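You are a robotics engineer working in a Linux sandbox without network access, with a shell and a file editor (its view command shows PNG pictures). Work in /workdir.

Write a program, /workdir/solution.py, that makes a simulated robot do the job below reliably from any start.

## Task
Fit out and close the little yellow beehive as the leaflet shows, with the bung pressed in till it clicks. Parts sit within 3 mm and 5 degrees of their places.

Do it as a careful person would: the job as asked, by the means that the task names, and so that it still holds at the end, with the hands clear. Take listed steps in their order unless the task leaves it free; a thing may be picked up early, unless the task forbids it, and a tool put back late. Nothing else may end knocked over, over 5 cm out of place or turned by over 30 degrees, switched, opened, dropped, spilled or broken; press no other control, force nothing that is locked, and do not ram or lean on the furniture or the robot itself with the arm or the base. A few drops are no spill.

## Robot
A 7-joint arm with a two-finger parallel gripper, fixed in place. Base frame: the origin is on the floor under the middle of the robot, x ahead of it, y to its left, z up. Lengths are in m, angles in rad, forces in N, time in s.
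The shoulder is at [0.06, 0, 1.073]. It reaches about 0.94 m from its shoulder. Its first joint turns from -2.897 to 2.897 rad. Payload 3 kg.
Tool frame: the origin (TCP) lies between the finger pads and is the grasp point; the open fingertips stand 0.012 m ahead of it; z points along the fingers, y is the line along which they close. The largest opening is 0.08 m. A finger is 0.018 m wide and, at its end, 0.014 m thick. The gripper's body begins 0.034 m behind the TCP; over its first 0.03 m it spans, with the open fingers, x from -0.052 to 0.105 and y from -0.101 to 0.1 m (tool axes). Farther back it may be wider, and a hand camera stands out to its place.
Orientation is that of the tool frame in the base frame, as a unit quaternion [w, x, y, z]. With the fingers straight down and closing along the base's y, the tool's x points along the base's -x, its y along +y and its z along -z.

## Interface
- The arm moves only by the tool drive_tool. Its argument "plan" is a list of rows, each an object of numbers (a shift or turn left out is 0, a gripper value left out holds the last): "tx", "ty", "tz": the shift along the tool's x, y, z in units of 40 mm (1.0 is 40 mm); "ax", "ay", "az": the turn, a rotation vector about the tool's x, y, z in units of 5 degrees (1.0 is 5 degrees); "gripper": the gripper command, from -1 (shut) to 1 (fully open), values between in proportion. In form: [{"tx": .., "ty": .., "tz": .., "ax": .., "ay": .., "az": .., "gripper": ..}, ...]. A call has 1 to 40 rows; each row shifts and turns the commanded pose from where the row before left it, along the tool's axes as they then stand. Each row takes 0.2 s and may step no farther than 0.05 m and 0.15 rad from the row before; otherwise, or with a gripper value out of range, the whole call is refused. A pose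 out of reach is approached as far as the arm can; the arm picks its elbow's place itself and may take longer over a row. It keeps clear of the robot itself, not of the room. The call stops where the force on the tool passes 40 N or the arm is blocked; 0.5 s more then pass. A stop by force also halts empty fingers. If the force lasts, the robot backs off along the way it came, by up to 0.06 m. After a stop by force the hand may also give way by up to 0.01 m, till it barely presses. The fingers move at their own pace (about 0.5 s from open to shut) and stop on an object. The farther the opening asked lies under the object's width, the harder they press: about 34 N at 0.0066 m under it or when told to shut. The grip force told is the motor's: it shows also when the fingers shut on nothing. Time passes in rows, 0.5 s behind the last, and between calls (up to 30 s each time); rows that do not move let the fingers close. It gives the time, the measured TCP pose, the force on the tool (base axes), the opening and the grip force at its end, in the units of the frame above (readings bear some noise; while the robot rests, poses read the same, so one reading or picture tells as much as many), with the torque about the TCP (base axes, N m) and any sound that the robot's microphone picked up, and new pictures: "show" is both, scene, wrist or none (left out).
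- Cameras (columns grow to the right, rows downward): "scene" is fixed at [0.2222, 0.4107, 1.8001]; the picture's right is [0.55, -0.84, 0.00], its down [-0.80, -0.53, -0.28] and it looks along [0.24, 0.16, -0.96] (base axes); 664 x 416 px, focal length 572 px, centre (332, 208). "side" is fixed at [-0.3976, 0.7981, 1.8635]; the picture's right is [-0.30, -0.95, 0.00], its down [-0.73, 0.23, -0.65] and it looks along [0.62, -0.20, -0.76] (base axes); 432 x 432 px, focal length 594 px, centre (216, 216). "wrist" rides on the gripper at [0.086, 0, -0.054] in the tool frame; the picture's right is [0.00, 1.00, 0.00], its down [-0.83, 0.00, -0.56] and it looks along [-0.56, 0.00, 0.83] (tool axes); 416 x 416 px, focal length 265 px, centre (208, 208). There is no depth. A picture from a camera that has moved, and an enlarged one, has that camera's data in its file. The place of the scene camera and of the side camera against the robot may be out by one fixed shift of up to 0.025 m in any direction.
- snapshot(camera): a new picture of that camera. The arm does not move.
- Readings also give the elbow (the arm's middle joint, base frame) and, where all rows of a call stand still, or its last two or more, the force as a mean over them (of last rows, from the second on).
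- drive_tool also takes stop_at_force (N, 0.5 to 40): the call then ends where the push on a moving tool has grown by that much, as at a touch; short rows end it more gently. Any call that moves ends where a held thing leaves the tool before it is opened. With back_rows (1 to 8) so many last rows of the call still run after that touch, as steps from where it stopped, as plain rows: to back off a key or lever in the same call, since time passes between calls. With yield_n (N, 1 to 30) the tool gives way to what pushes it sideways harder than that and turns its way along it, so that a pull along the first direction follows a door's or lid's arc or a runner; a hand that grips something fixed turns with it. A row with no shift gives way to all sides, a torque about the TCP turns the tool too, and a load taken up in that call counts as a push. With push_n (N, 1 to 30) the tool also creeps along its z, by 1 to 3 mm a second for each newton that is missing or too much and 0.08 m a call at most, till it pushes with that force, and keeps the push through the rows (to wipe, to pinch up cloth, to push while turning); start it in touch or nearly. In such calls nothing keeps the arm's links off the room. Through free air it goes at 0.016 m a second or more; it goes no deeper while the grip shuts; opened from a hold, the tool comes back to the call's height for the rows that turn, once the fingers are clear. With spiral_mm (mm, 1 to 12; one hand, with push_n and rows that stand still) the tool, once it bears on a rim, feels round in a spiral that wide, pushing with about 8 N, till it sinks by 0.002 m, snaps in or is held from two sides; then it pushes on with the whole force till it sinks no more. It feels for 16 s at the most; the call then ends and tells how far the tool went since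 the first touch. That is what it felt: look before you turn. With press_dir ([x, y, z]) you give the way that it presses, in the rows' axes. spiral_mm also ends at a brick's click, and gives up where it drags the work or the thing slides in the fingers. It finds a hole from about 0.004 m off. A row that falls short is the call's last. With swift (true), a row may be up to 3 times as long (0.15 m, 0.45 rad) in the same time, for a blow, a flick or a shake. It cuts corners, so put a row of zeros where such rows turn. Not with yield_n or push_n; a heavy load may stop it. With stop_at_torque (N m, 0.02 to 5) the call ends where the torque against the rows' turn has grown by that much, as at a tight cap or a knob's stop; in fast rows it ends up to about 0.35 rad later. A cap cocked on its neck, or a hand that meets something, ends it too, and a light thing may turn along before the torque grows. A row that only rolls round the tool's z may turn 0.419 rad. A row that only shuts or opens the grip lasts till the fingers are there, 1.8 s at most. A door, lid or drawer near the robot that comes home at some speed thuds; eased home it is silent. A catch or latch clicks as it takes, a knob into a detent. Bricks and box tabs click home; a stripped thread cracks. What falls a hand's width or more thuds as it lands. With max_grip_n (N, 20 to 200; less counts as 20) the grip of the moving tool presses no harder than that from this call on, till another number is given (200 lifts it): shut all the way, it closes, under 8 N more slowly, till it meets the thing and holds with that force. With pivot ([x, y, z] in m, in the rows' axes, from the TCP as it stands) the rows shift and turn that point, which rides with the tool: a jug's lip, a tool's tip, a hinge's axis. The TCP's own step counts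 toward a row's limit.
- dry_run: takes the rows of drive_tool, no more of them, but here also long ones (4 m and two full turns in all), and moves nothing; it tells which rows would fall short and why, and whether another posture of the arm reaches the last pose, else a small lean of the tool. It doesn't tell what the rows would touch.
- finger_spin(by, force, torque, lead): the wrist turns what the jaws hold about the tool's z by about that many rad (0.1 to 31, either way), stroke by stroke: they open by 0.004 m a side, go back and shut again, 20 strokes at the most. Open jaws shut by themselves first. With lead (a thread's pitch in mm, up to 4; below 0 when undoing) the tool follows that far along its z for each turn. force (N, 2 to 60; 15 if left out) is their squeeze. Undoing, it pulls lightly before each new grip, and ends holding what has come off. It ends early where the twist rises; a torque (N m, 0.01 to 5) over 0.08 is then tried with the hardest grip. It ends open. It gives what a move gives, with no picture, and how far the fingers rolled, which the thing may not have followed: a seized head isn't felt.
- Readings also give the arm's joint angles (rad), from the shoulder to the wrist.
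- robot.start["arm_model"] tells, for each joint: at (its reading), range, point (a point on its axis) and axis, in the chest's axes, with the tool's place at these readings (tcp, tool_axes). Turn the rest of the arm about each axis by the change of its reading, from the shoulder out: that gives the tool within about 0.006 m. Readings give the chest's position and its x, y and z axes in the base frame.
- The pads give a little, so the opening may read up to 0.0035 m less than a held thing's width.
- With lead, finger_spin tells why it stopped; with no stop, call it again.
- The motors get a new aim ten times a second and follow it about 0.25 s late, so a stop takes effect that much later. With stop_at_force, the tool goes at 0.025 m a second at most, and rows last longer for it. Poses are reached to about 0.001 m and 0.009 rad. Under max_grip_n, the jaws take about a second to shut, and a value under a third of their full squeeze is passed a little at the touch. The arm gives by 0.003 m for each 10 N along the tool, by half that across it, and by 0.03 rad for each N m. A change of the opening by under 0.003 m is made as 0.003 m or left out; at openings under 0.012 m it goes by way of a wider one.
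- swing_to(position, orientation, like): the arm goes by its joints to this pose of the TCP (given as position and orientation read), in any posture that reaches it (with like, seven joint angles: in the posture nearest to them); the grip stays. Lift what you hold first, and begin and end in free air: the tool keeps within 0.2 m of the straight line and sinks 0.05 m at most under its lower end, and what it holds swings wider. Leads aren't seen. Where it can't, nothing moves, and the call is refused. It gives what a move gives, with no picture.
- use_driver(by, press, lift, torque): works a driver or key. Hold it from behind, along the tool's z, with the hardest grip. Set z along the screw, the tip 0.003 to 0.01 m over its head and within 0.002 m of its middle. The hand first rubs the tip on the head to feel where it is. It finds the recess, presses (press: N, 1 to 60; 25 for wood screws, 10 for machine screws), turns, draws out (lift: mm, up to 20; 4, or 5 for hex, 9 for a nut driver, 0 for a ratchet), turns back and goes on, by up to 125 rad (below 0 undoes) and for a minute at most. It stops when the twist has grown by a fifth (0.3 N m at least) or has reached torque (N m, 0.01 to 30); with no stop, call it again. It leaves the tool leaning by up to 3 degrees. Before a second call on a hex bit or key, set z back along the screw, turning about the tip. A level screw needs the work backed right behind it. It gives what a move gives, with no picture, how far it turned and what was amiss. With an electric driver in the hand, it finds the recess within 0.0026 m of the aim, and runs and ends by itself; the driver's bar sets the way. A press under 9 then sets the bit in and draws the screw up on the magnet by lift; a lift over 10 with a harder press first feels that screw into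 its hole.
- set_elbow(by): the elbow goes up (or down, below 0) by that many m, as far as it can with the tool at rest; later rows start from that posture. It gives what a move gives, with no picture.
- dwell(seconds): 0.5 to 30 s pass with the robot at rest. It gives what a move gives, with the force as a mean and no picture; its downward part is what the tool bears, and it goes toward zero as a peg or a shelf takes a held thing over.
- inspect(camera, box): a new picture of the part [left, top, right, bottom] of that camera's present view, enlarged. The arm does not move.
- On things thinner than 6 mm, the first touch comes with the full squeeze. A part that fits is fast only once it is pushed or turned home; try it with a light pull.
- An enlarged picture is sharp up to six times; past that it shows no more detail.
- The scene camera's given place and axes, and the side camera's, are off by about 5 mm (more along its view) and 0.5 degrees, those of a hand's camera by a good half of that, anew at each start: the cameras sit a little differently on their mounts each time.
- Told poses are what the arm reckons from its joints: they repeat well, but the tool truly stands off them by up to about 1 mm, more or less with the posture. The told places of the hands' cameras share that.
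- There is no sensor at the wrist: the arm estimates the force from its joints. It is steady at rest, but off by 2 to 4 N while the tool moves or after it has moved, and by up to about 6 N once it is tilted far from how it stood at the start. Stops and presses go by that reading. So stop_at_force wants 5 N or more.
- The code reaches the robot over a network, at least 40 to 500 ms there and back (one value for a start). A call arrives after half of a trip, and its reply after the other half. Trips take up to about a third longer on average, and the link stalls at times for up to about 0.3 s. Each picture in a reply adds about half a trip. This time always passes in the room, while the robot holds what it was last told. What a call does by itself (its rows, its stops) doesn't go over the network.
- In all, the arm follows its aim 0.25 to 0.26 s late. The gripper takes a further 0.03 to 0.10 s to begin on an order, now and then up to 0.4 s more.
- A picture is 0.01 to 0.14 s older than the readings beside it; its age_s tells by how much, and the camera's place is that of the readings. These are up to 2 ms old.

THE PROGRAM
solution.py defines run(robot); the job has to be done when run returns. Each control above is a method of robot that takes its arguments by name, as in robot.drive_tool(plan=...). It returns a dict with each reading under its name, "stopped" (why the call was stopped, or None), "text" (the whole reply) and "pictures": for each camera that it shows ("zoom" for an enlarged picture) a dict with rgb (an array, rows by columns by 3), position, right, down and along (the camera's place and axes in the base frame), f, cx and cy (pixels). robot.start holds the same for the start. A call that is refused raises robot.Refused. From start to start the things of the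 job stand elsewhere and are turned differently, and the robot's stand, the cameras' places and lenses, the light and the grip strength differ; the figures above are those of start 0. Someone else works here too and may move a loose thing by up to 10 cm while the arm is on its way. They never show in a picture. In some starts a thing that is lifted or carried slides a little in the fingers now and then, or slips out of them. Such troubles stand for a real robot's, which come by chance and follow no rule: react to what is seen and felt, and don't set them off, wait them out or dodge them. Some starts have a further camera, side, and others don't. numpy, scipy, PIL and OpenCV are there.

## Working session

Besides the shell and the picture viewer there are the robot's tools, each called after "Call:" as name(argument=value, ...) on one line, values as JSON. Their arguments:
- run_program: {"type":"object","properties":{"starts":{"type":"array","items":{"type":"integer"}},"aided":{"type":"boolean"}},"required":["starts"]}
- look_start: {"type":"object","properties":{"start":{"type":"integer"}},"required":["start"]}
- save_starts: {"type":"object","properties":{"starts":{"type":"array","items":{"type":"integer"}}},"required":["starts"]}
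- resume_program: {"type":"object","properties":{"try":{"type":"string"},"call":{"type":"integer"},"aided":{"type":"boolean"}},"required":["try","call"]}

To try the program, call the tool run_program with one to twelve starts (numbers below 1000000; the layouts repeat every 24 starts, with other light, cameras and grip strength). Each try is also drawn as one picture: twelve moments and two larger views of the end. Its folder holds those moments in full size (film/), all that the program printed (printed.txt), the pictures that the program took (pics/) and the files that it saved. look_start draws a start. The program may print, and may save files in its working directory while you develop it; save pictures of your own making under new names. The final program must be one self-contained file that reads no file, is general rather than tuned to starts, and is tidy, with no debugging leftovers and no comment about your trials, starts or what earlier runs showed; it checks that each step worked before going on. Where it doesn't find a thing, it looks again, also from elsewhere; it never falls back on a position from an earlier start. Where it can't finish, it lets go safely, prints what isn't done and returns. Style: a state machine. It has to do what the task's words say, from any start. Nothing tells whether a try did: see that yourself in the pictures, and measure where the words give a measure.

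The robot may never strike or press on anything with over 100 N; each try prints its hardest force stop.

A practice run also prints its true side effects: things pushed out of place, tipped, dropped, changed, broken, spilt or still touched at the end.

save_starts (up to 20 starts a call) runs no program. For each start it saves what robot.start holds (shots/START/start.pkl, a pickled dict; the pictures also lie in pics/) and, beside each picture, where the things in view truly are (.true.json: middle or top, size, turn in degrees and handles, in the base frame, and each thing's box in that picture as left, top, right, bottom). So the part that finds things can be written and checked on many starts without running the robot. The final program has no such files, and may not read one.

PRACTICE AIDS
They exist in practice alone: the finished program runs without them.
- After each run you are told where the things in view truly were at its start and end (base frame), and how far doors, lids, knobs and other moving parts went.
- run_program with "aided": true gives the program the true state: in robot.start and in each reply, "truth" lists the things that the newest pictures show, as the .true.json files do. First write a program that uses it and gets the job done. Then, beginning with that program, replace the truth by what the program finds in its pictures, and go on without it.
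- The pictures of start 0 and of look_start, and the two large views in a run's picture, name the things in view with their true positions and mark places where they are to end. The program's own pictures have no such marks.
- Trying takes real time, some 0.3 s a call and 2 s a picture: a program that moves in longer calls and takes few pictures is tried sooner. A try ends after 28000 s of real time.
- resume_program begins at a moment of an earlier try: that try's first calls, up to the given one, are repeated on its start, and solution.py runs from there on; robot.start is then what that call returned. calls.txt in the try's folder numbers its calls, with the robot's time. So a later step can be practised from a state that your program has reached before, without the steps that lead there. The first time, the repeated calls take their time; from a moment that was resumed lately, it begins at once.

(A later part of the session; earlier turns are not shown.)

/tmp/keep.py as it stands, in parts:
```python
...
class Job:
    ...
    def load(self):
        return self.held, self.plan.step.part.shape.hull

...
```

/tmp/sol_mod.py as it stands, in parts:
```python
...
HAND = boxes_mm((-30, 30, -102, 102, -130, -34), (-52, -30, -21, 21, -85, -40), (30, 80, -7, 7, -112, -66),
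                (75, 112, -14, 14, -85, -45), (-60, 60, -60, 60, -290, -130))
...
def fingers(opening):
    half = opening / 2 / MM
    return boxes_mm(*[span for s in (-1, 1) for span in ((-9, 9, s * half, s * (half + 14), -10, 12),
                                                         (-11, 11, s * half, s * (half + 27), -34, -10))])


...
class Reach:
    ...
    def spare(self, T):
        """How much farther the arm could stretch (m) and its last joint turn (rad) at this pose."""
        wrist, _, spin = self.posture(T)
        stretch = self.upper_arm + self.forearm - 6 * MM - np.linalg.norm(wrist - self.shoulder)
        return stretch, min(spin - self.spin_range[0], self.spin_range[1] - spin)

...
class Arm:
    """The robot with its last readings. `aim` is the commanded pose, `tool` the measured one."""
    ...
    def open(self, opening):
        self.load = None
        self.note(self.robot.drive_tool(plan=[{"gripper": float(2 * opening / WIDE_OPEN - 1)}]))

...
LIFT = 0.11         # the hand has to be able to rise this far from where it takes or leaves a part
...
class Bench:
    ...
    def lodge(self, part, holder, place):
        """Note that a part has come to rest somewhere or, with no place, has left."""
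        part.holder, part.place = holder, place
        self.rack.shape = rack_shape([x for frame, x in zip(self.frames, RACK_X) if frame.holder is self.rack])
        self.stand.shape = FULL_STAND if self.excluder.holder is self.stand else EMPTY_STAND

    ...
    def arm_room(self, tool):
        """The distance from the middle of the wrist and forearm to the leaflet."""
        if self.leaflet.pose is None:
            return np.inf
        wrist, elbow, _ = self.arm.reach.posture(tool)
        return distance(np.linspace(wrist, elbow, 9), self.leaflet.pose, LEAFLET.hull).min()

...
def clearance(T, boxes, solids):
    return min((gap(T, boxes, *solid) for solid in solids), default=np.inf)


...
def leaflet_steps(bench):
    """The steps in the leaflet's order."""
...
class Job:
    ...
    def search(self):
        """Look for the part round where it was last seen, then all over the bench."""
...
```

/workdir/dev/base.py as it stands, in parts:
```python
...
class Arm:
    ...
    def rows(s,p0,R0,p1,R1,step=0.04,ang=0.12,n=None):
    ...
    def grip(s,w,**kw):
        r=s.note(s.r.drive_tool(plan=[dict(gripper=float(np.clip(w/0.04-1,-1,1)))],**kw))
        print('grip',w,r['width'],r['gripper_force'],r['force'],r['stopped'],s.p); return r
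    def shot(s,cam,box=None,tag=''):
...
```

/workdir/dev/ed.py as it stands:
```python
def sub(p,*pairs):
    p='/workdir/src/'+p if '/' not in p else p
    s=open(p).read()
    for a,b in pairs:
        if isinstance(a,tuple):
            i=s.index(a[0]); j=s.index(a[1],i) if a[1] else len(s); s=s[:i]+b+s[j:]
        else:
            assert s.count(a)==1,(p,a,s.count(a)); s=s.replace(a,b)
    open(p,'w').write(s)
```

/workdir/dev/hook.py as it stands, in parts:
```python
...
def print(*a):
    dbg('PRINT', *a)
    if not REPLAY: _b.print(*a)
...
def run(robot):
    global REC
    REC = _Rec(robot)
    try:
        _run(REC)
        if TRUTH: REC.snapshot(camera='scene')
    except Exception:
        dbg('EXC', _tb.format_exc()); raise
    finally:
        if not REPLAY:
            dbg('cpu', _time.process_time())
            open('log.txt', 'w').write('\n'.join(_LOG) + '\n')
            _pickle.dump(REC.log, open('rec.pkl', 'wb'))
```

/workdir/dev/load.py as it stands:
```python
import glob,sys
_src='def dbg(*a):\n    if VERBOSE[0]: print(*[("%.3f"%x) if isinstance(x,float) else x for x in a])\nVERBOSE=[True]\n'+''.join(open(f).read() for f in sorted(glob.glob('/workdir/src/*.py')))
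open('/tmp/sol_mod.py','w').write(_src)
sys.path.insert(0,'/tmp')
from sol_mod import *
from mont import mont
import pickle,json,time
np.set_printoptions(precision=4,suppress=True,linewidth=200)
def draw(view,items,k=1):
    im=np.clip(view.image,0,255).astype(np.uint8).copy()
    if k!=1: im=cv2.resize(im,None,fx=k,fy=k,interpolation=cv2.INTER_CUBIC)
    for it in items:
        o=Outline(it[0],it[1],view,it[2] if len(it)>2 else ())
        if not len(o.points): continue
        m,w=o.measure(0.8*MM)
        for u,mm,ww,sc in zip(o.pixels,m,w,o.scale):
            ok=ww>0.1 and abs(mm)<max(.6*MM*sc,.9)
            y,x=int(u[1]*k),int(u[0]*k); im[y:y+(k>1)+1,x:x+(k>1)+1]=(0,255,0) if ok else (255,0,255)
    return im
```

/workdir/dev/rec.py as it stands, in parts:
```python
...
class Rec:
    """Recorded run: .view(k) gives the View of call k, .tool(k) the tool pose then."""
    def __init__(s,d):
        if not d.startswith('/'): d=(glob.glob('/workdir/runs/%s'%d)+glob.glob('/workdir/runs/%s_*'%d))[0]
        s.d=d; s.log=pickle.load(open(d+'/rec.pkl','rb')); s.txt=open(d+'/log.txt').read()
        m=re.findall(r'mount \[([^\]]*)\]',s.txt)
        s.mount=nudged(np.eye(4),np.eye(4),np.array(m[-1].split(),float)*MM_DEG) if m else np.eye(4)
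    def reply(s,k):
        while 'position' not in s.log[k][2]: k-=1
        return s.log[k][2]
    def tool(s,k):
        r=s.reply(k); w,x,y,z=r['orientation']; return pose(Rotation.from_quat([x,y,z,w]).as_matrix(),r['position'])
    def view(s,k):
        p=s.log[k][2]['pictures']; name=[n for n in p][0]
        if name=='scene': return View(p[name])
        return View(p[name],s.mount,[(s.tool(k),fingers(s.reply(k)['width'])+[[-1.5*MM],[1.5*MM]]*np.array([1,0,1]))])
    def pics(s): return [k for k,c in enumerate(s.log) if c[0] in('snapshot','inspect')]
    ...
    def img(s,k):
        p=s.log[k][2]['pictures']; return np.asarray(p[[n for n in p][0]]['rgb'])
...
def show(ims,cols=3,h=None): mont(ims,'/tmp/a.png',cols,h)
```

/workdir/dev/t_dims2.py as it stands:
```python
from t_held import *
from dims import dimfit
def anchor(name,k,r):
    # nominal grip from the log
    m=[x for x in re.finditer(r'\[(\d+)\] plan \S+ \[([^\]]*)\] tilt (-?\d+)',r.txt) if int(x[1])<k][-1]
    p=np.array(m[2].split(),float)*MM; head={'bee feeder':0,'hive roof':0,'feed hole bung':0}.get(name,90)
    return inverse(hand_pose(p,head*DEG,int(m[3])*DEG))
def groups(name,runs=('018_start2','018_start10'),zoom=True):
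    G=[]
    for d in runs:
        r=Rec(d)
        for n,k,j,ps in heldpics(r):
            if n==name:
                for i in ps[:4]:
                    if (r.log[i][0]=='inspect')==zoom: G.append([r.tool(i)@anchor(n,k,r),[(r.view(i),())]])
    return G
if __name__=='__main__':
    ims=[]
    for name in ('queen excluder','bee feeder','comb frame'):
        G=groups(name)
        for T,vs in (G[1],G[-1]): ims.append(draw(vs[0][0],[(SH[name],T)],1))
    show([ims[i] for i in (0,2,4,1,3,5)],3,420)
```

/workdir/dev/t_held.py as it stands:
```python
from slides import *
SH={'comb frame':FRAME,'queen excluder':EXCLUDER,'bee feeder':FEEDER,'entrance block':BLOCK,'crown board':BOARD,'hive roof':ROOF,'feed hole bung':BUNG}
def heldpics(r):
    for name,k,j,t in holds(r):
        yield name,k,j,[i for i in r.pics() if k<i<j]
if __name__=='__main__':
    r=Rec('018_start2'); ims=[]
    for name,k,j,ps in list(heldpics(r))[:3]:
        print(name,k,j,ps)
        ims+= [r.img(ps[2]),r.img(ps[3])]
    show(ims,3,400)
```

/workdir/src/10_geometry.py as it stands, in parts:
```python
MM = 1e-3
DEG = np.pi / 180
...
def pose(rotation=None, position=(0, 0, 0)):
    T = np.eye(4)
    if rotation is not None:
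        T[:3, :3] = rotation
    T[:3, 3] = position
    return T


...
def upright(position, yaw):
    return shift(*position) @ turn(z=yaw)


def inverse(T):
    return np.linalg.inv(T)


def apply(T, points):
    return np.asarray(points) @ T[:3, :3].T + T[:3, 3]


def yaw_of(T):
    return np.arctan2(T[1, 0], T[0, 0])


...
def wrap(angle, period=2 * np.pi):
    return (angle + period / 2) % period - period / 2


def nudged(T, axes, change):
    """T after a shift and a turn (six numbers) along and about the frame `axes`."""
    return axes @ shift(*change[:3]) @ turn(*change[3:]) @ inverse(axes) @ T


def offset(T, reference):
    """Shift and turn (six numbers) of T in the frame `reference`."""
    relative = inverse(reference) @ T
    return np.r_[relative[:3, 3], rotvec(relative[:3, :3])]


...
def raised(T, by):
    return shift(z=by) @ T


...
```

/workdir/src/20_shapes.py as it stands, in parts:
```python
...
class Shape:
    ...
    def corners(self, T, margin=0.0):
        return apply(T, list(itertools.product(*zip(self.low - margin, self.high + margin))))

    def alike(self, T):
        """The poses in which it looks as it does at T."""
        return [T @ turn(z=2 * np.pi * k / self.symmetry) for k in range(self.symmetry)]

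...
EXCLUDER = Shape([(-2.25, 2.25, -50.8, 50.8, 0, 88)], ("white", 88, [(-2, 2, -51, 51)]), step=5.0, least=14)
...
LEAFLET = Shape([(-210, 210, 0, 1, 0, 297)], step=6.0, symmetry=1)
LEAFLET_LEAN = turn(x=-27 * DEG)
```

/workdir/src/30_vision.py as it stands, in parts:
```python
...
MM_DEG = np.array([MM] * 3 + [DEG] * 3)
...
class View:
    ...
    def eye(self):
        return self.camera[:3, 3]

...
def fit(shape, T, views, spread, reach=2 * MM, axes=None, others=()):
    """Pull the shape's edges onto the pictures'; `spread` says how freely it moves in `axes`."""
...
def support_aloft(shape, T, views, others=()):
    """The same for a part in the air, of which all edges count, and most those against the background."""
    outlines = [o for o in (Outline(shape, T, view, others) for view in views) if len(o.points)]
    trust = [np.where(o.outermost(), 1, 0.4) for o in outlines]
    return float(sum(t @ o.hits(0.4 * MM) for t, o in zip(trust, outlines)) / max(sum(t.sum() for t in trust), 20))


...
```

Call:
run_program(starts=[1,3,27,28,30,31], aided=true)

```text
start 1: the program ran to its end; ended at 347 s after 200 calls; force stops 0; side effects: none; picture: runs/019_start1/film.png
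truly, at the start (base frame, m): comb frame middle [0.344, 0.506, 0.797], turned 136.0 degrees; comb frame middle [0.31, 0.539, 0.797], turned 136.0 degrees; comb frame middle [0.276, 0.571, 0.797], turned 136.0 degrees; comb frame middle [0.242, 0.604, 0.797], turned 136.0 degrees; queen excluder middle [0.464, 0.627, 0.789], turned 132.0 degrees; bee feeder middle [0.389, 0.668, 0.784], turned 127.0 degrees; entrance block middle [0.107, 0.577, 0.751], turned 10.0 degrees; crown board middle [0.64, 0.194, 0.75], turned 135.0 degrees; hive roof middle [0.792, 0.261, 0.768], turned 131.0 degrees; feed hole bung middle [0.271, 0.721, 0.749], turned 46.0 degrees; beehive leaflet middle [0.33, 0.259, 0.873], turned 135.0 degrees; mating hive body middle [0.511, 0.441, 0.79], turned 135.0 degrees; frame holder middle [0.293, 0.555, 0.79], turned 136.0 degrees; excluder holder middle [0.462, 0.629, 0.751], turned 132.0 degrees
truly, at the end (base frame, m): comb frame middle [0.344, 0.506, 0.797], turned 136.0 degrees; comb frame middle [0.31, 0.539, 0.797], turned 136.0 degrees; comb frame middle [0.276, 0.571, 0.797], turned 136.0 degrees; comb frame middle [0.242, 0.604, 0.797], turned 136.0 degrees; queen excluder middle [0.508, 0.582, 0.753], turned -48.0 degrees; bee feeder middle [0.389, 0.668, 0.784], turned 127.0 degrees; entrance block middle [0.107, 0.577, 0.751], turned 10.0 degrees; crown board middle [0.64, 0.194, 0.75], turned 135.0 degrees; hive roof middle [0.792, 0.261, 0.768], turned 131.0 degrees; feed hole bung middle [0.271, 0.721, 0.749], turned 46.0 degrees; excluder holder middle [0.462, 0.629, 0.751], turned 132.0 degrees; frame holder middle [0.293, 0.555, 0.79], turned 136.0 degrees; mating hive body middle [0.511, 0.441, 0.79], turned 135.0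 degrees; beehive leaflet middle [0.33, 0.259, 0.873], turned 135.0 degrees
Not done: queen excluder, feeder, comb frame 1, comb frame 2, comb frame 3, comb frame 4, entrance block, crown board, bung, roof

start 3: the program ran to its end; ended at 680 s after 382 calls; force stops 0; side effects: none; picture: runs/019_start3/film.png
truly, at the start (base frame, m): comb frame middle [0.557, 0.442, 0.797], turned -49.0 degrees; comb frame middle [0.587, 0.407, 0.797], turned -49.0 degrees; comb frame middle [0.618, 0.371, 0.797], turned -49.0 degrees; comb frame middle [0.649, 0.336, 0.797], turned -49.0 degrees; queen excluder middle [0.427, 0.332, 0.789], turned -54.0 degrees; bee feeder middle [0.545, 0.228, 0.784], turned -51.0 degrees; entrance block middle [0.556, 0.157, 0.751], turned 52.0 degrees; crown board middle [0.282, 0.803, 0.75], turned -34.0 degrees; hive roof middle [0.144, 0.637, 0.768], turned -42.0 degrees; feed hole bung middle [0.791, 0.367, 0.749], turned 115.0 degrees
truly, at the end (base frame, m): comb frame middle [0.33, 0.583, 0.797], turned -45.0 degrees; comb frame middle [0.354, 0.559, 0.797], turned -45.0 degrees; comb frame middle [0.378, 0.534, 0.797], turned -45.0 degrees; comb frame middle [0.402, 0.511, 0.797], turned -45.0 degrees; queen excluder middle [0.419, 0.494, 0.794], turned -45.0 degrees; bee feeder middle [0.437, 0.475, 0.794], turned -45.0 degrees; entrance block middle [0.314, 0.496, 0.761], turned 135.0 degrees; crown board middle [0.282, 0.803, 0.75], turned -34.0 degrees; hive roof middle [0.144, 0.637, 0.768], turned -42.0 degrees; feed hole bung middle [0.791, 0.367, 0.749], turned 115.0 degrees; mating hive body middle [0.373, 0.513, 0.79], turned -45.0 degrees; grooved post middle [0.041, 0.978, 0.81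], turned 45.0 degrees; beehive leaflet middle [0.616, 0.637, 0.873], turned -45.0 degrees; grooved post middle [0.0, 1.019, 0.81], turned 45.0 degrees
Not done: crown board, bung, roof

start 27: the program ran to its end; ended at 818 s after 486 calls; force stops 0; side effects: none; picture: runs/019_start27/film.png
truly, at the start (base frame, m): comb frame middle [0.556, 0.442, 0.797], turned -49.0 degrees; comb frame middle [0.587, 0.407, 0.797], turned -49.0 degrees; comb frame middle [0.618, 0.371, 0.797], turned -49.0 degrees; comb frame middle [0.649, 0.336, 0.797], turned -49.0 degrees; queen excluder middle [0.427, 0.332, 0.789], turned -54.0 degrees; bee feeder middle [0.545, 0.228, 0.784], turned -51.0 degrees; entrance block middle [0.556, 0.157, 0.751], turned 52.0 degrees; crown board middle [0.282, 0.803, 0.75], turned -34.0 degrees; hive roof middle [0.144, 0.637, 0.768], turned -42.0 degrees; feed hole bung middle [0.791, 0.368, 0.749], turned 115.0 degrees
truly, at the end (base frame, m): comb frame middle [0.328, 0.583, 0.797], turned -45.0 degrees; comb frame middle [0.353, 0.559, 0.797], turned -45.0 degrees; comb frame middle [0.378, 0.535, 0.797], turned -45.0 degrees; comb frame middle [0.401, 0.511, 0.797], turned -45.0 degrees; queen excluder middle [0.417, 0.494, 0.794], turned -45.0 degrees; bee feeder middle [0.436, 0.475, 0.794], turned -45.0 degrees; entrance block middle [0.313, 0.496, 0.761], turned 135.0 degrees; crown board middle [0.386, 0.526, 0.85], turned -45.0 degrees; hive roof middle [0.386, 0.526, 0.858], turned -44.0 degrees; feed hole bung middle [0.386, 0.526, 0.849], turned 114.0 degrees; mating hive body middle [0.373, 0.514, 0.79], turned -45.0 degrees; excluder holder middle [0.429, 0.331, 0.751], turned -54.0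 degrees; beehive leaflet middle [0.616, 0.637, 0.873], turned -45.0 degrees; frame holder middle [0.603, 0.389, 0.79], turned -49.0 degrees

start 28: the program ran to its end; ended at 511 s after 301 calls; force stops 0; side effects: none; picture: runs/019_start28/film.png
truly, at the start (base frame, m): comb frame middle [0.284, 0.565, 0.797], turned 138.0 degrees; comb frame middle [0.249, 0.597, 0.797], turned 138.0 degrees; comb frame middle [0.214, 0.628, 0.797], turned 138.0 degrees; comb frame middle [0.179, 0.66, 0.797], turned 138.0 degrees; queen excluder middle [0.364, 0.73, 0.789], turned 161.0 degrees; bee feeder middle [0.275, 0.828, 0.784], turned -92.0 degrees; entrance block middle [0.499, 0.622, 0.751], turned 148.0 degrees; crown board middle [0.603, 0.25, 0.75], turned 139.0 degrees; hive roof middle [0.727, 0.356, 0.768], turned 130.0 degrees; feed hole bung middle [0.174, 0.771, 0.749], turned -93.0 degrees; beehive leaflet middle [0.259, 0.33, 0.873], turned 135.0 degrees; mating hive body middle [0.441, 0.511, 0.79], turned 135.0 degrees; frame holder middle [0.232, 0.613, 0.79], turned 138.0 degrees; excluder holder middle [0.362, 0.73, 0.751], turned 161.0 degrees
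truly, at the end (base frame, m): comb frame middle [0.412, 0.515, 0.797], turned 135.0 degrees; comb frame middle [0.435, 0.49, 0.797], turned 135.0 degrees; comb frame middle [0.46, 0.466, 0.797], turned 135.0 degrees; comb frame middle [0.485, 0.443, 0.797], turned 135.0 degrees; queen excluder middle [0.395, 0.53, 0.794], turned 135.0 degrees; bee feeder middle [0.376, 0.549, 0.794], turned -45.0 degrees; entrance block middle [0.499, 0.622, 0.751], turned 148.0 degrees; crown board middle [0.603, 0.25, 0.75], turned 139.0 degrees; hive roof middle [0.727, 0.356, 0.768], turned 130.0 degrees; feed hole bung middle [0.174, 0.771, 0.749], turned -93.0 degrees; mating hive body middle [0.44, 0.511, 0.79], turned 135.0 degrees; beehive leaflet middle [0.259, 0.33, 0.873], turned 135.0 degrees
Not done: comb frame 4, entrance block, crown board, bung, roof

start 30: the program ran to its end; ended at 506 s after 286 calls; force stops 0; side effects: none; picture: runs/019_start30/film.png
truly, at the start (base frame, m): comb frame middle [0.511, 0.484, 0.797], turned -46.0 degrees; comb frame middle [0.544, 0.451, 0.797], turned -46.0 degrees; comb frame middle [0.577, 0.417, 0.797], turned -46.0 degrees; comb frame middle [0.61, 0.384, 0.797], turned -46.0 degrees; queen excluder middle [0.415, 0.35, 0.789], turned -69.0 degrees; bee feeder middle [0.531, 0.292, 0.784], turned -151.0 degrees; entrance block middle [0.705, 0.505, 0.751], turned 143.0 degrees; crown board middle [0.183, 0.81, 0.75], turned -42.0 degrees; hive roof middle [0.099, 0.662, 0.768], turned -48.0 degrees; feed hole bung middle [0.438, 0.248, 0.749], turned 71.0 degrees; mating hive body middle [0.337, 0.549, 0.79], turned -45.0 degrees; excluder holder middle [0.415, 0.348, 0.751], turned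 -69.0 degrees; frame holder middle [0.56, 0.434, 0.79], turned -46.0 degrees
truly, at the end (base frame, m): comb frame middle [0.295, 0.619, 0.797], turned -45.0 degrees; comb frame middle [0.319, 0.595, 0.797], turned -45.0 degrees; comb frame middle [0.342, 0.57, 0.797], turned -45.0 degrees; comb frame middle [0.366, 0.545, 0.797], turned -45.0 degrees; queen excluder middle [0.384, 0.529, 0.794], turned -45.0 degrees; bee feeder middle [0.402, 0.511, 0.794], turned 135.0 degrees; entrance block middle [0.705, 0.505, 0.751], turned 143.0 degrees; crown board middle [0.183, 0.81, 0.75], turned -42.0 degrees; hive roof middle [0.099, 0.662, 0.768], turned -48.0 degrees; feed hole bung middle [0.438, 0.248, 0.749], turned 71.0 degrees; frame holder middle [0.56, 0.434, 0.79], turned -46.0 degrees; beehive leaflet middle [0.519, 0.731, 0.873], turned -45.0 degrees
Not done: entrance block, crown board, bung, roof

start 31: the program ran to its end; ended at 823 s after 448 calls; force stops 0; side effects: none; picture: runs/019_start31/film.png
truly, at the start (base frame, m): comb frame middle [0.654, 0.325, 0.797], turned -43.0 degrees; comb frame middle [0.688, 0.293, 0.797], turned -43.0 degrees; comb frame middle [0.722, 0.261, 0.797], turned -43.0 degrees; comb frame middle [0.757, 0.23, 0.797], turned -43.0 degrees; queen excluder middle [0.542, 0.239, 0.789], turned -43.0 degrees; bee feeder middle [0.61, 0.196, 0.784], turned -41.0 degrees; entrance block middle [0.552, 0.111, 0.751], turned 61.0 degrees; crown board middle [0.35, 0.654, 0.75], turned -45.0 degrees; hive roof middle [0.212, 0.559, 0.768], turned -49.0 degrees; feed hole bung middle [0.657, 0.065, 0.749], turned -128.0 degrees; excluder holder middle [0.544, 0.237, 0.751], turned -43.0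 degrees; frame holder middle [0.705, 0.277, 0.79], turned -43.0 degrees; mating hive body middle [0.479, 0.408, 0.79], turned -45.0 degrees
truly, at the end (base frame, m): comb frame middle [0.435, 0.477, 0.797], turned -45.0 degrees; comb frame middle [0.459, 0.454, 0.797], turned -45.0 degrees; comb frame middle [0.484, 0.429, 0.797], turned -45.0 degrees; comb frame middle [0.507, 0.404, 0.797], turned -45.0 degrees; queen excluder middle [0.524, 0.388, 0.794], turned -45.0 degrees; bee feeder middle [0.543, 0.37, 0.794], turned -45.0 degrees; entrance block middle [0.418, 0.391, 0.761], turned 135.0 degrees; crown board middle [0.493, 0.422, 0.85], turned -45.0 degrees; hive roof middle [0.494, 0.422, 0.858], turned -45.0 degrees; feed hole bung middle [0.493, 0.422, 0.849], turned -128.0 degrees; mating hive body middle [0.479, 0.408, 0.79], turned -45.0 degrees; excluder holder middle [0.544, 0.237, 0.751], turned -44.0 degrees; beehive leaflet middle [0.66, 0.59, 0.873], turned -45.0 degrees; frame holder middle [0.705, 0.278, 0.79], turned -43.0 degrees
```

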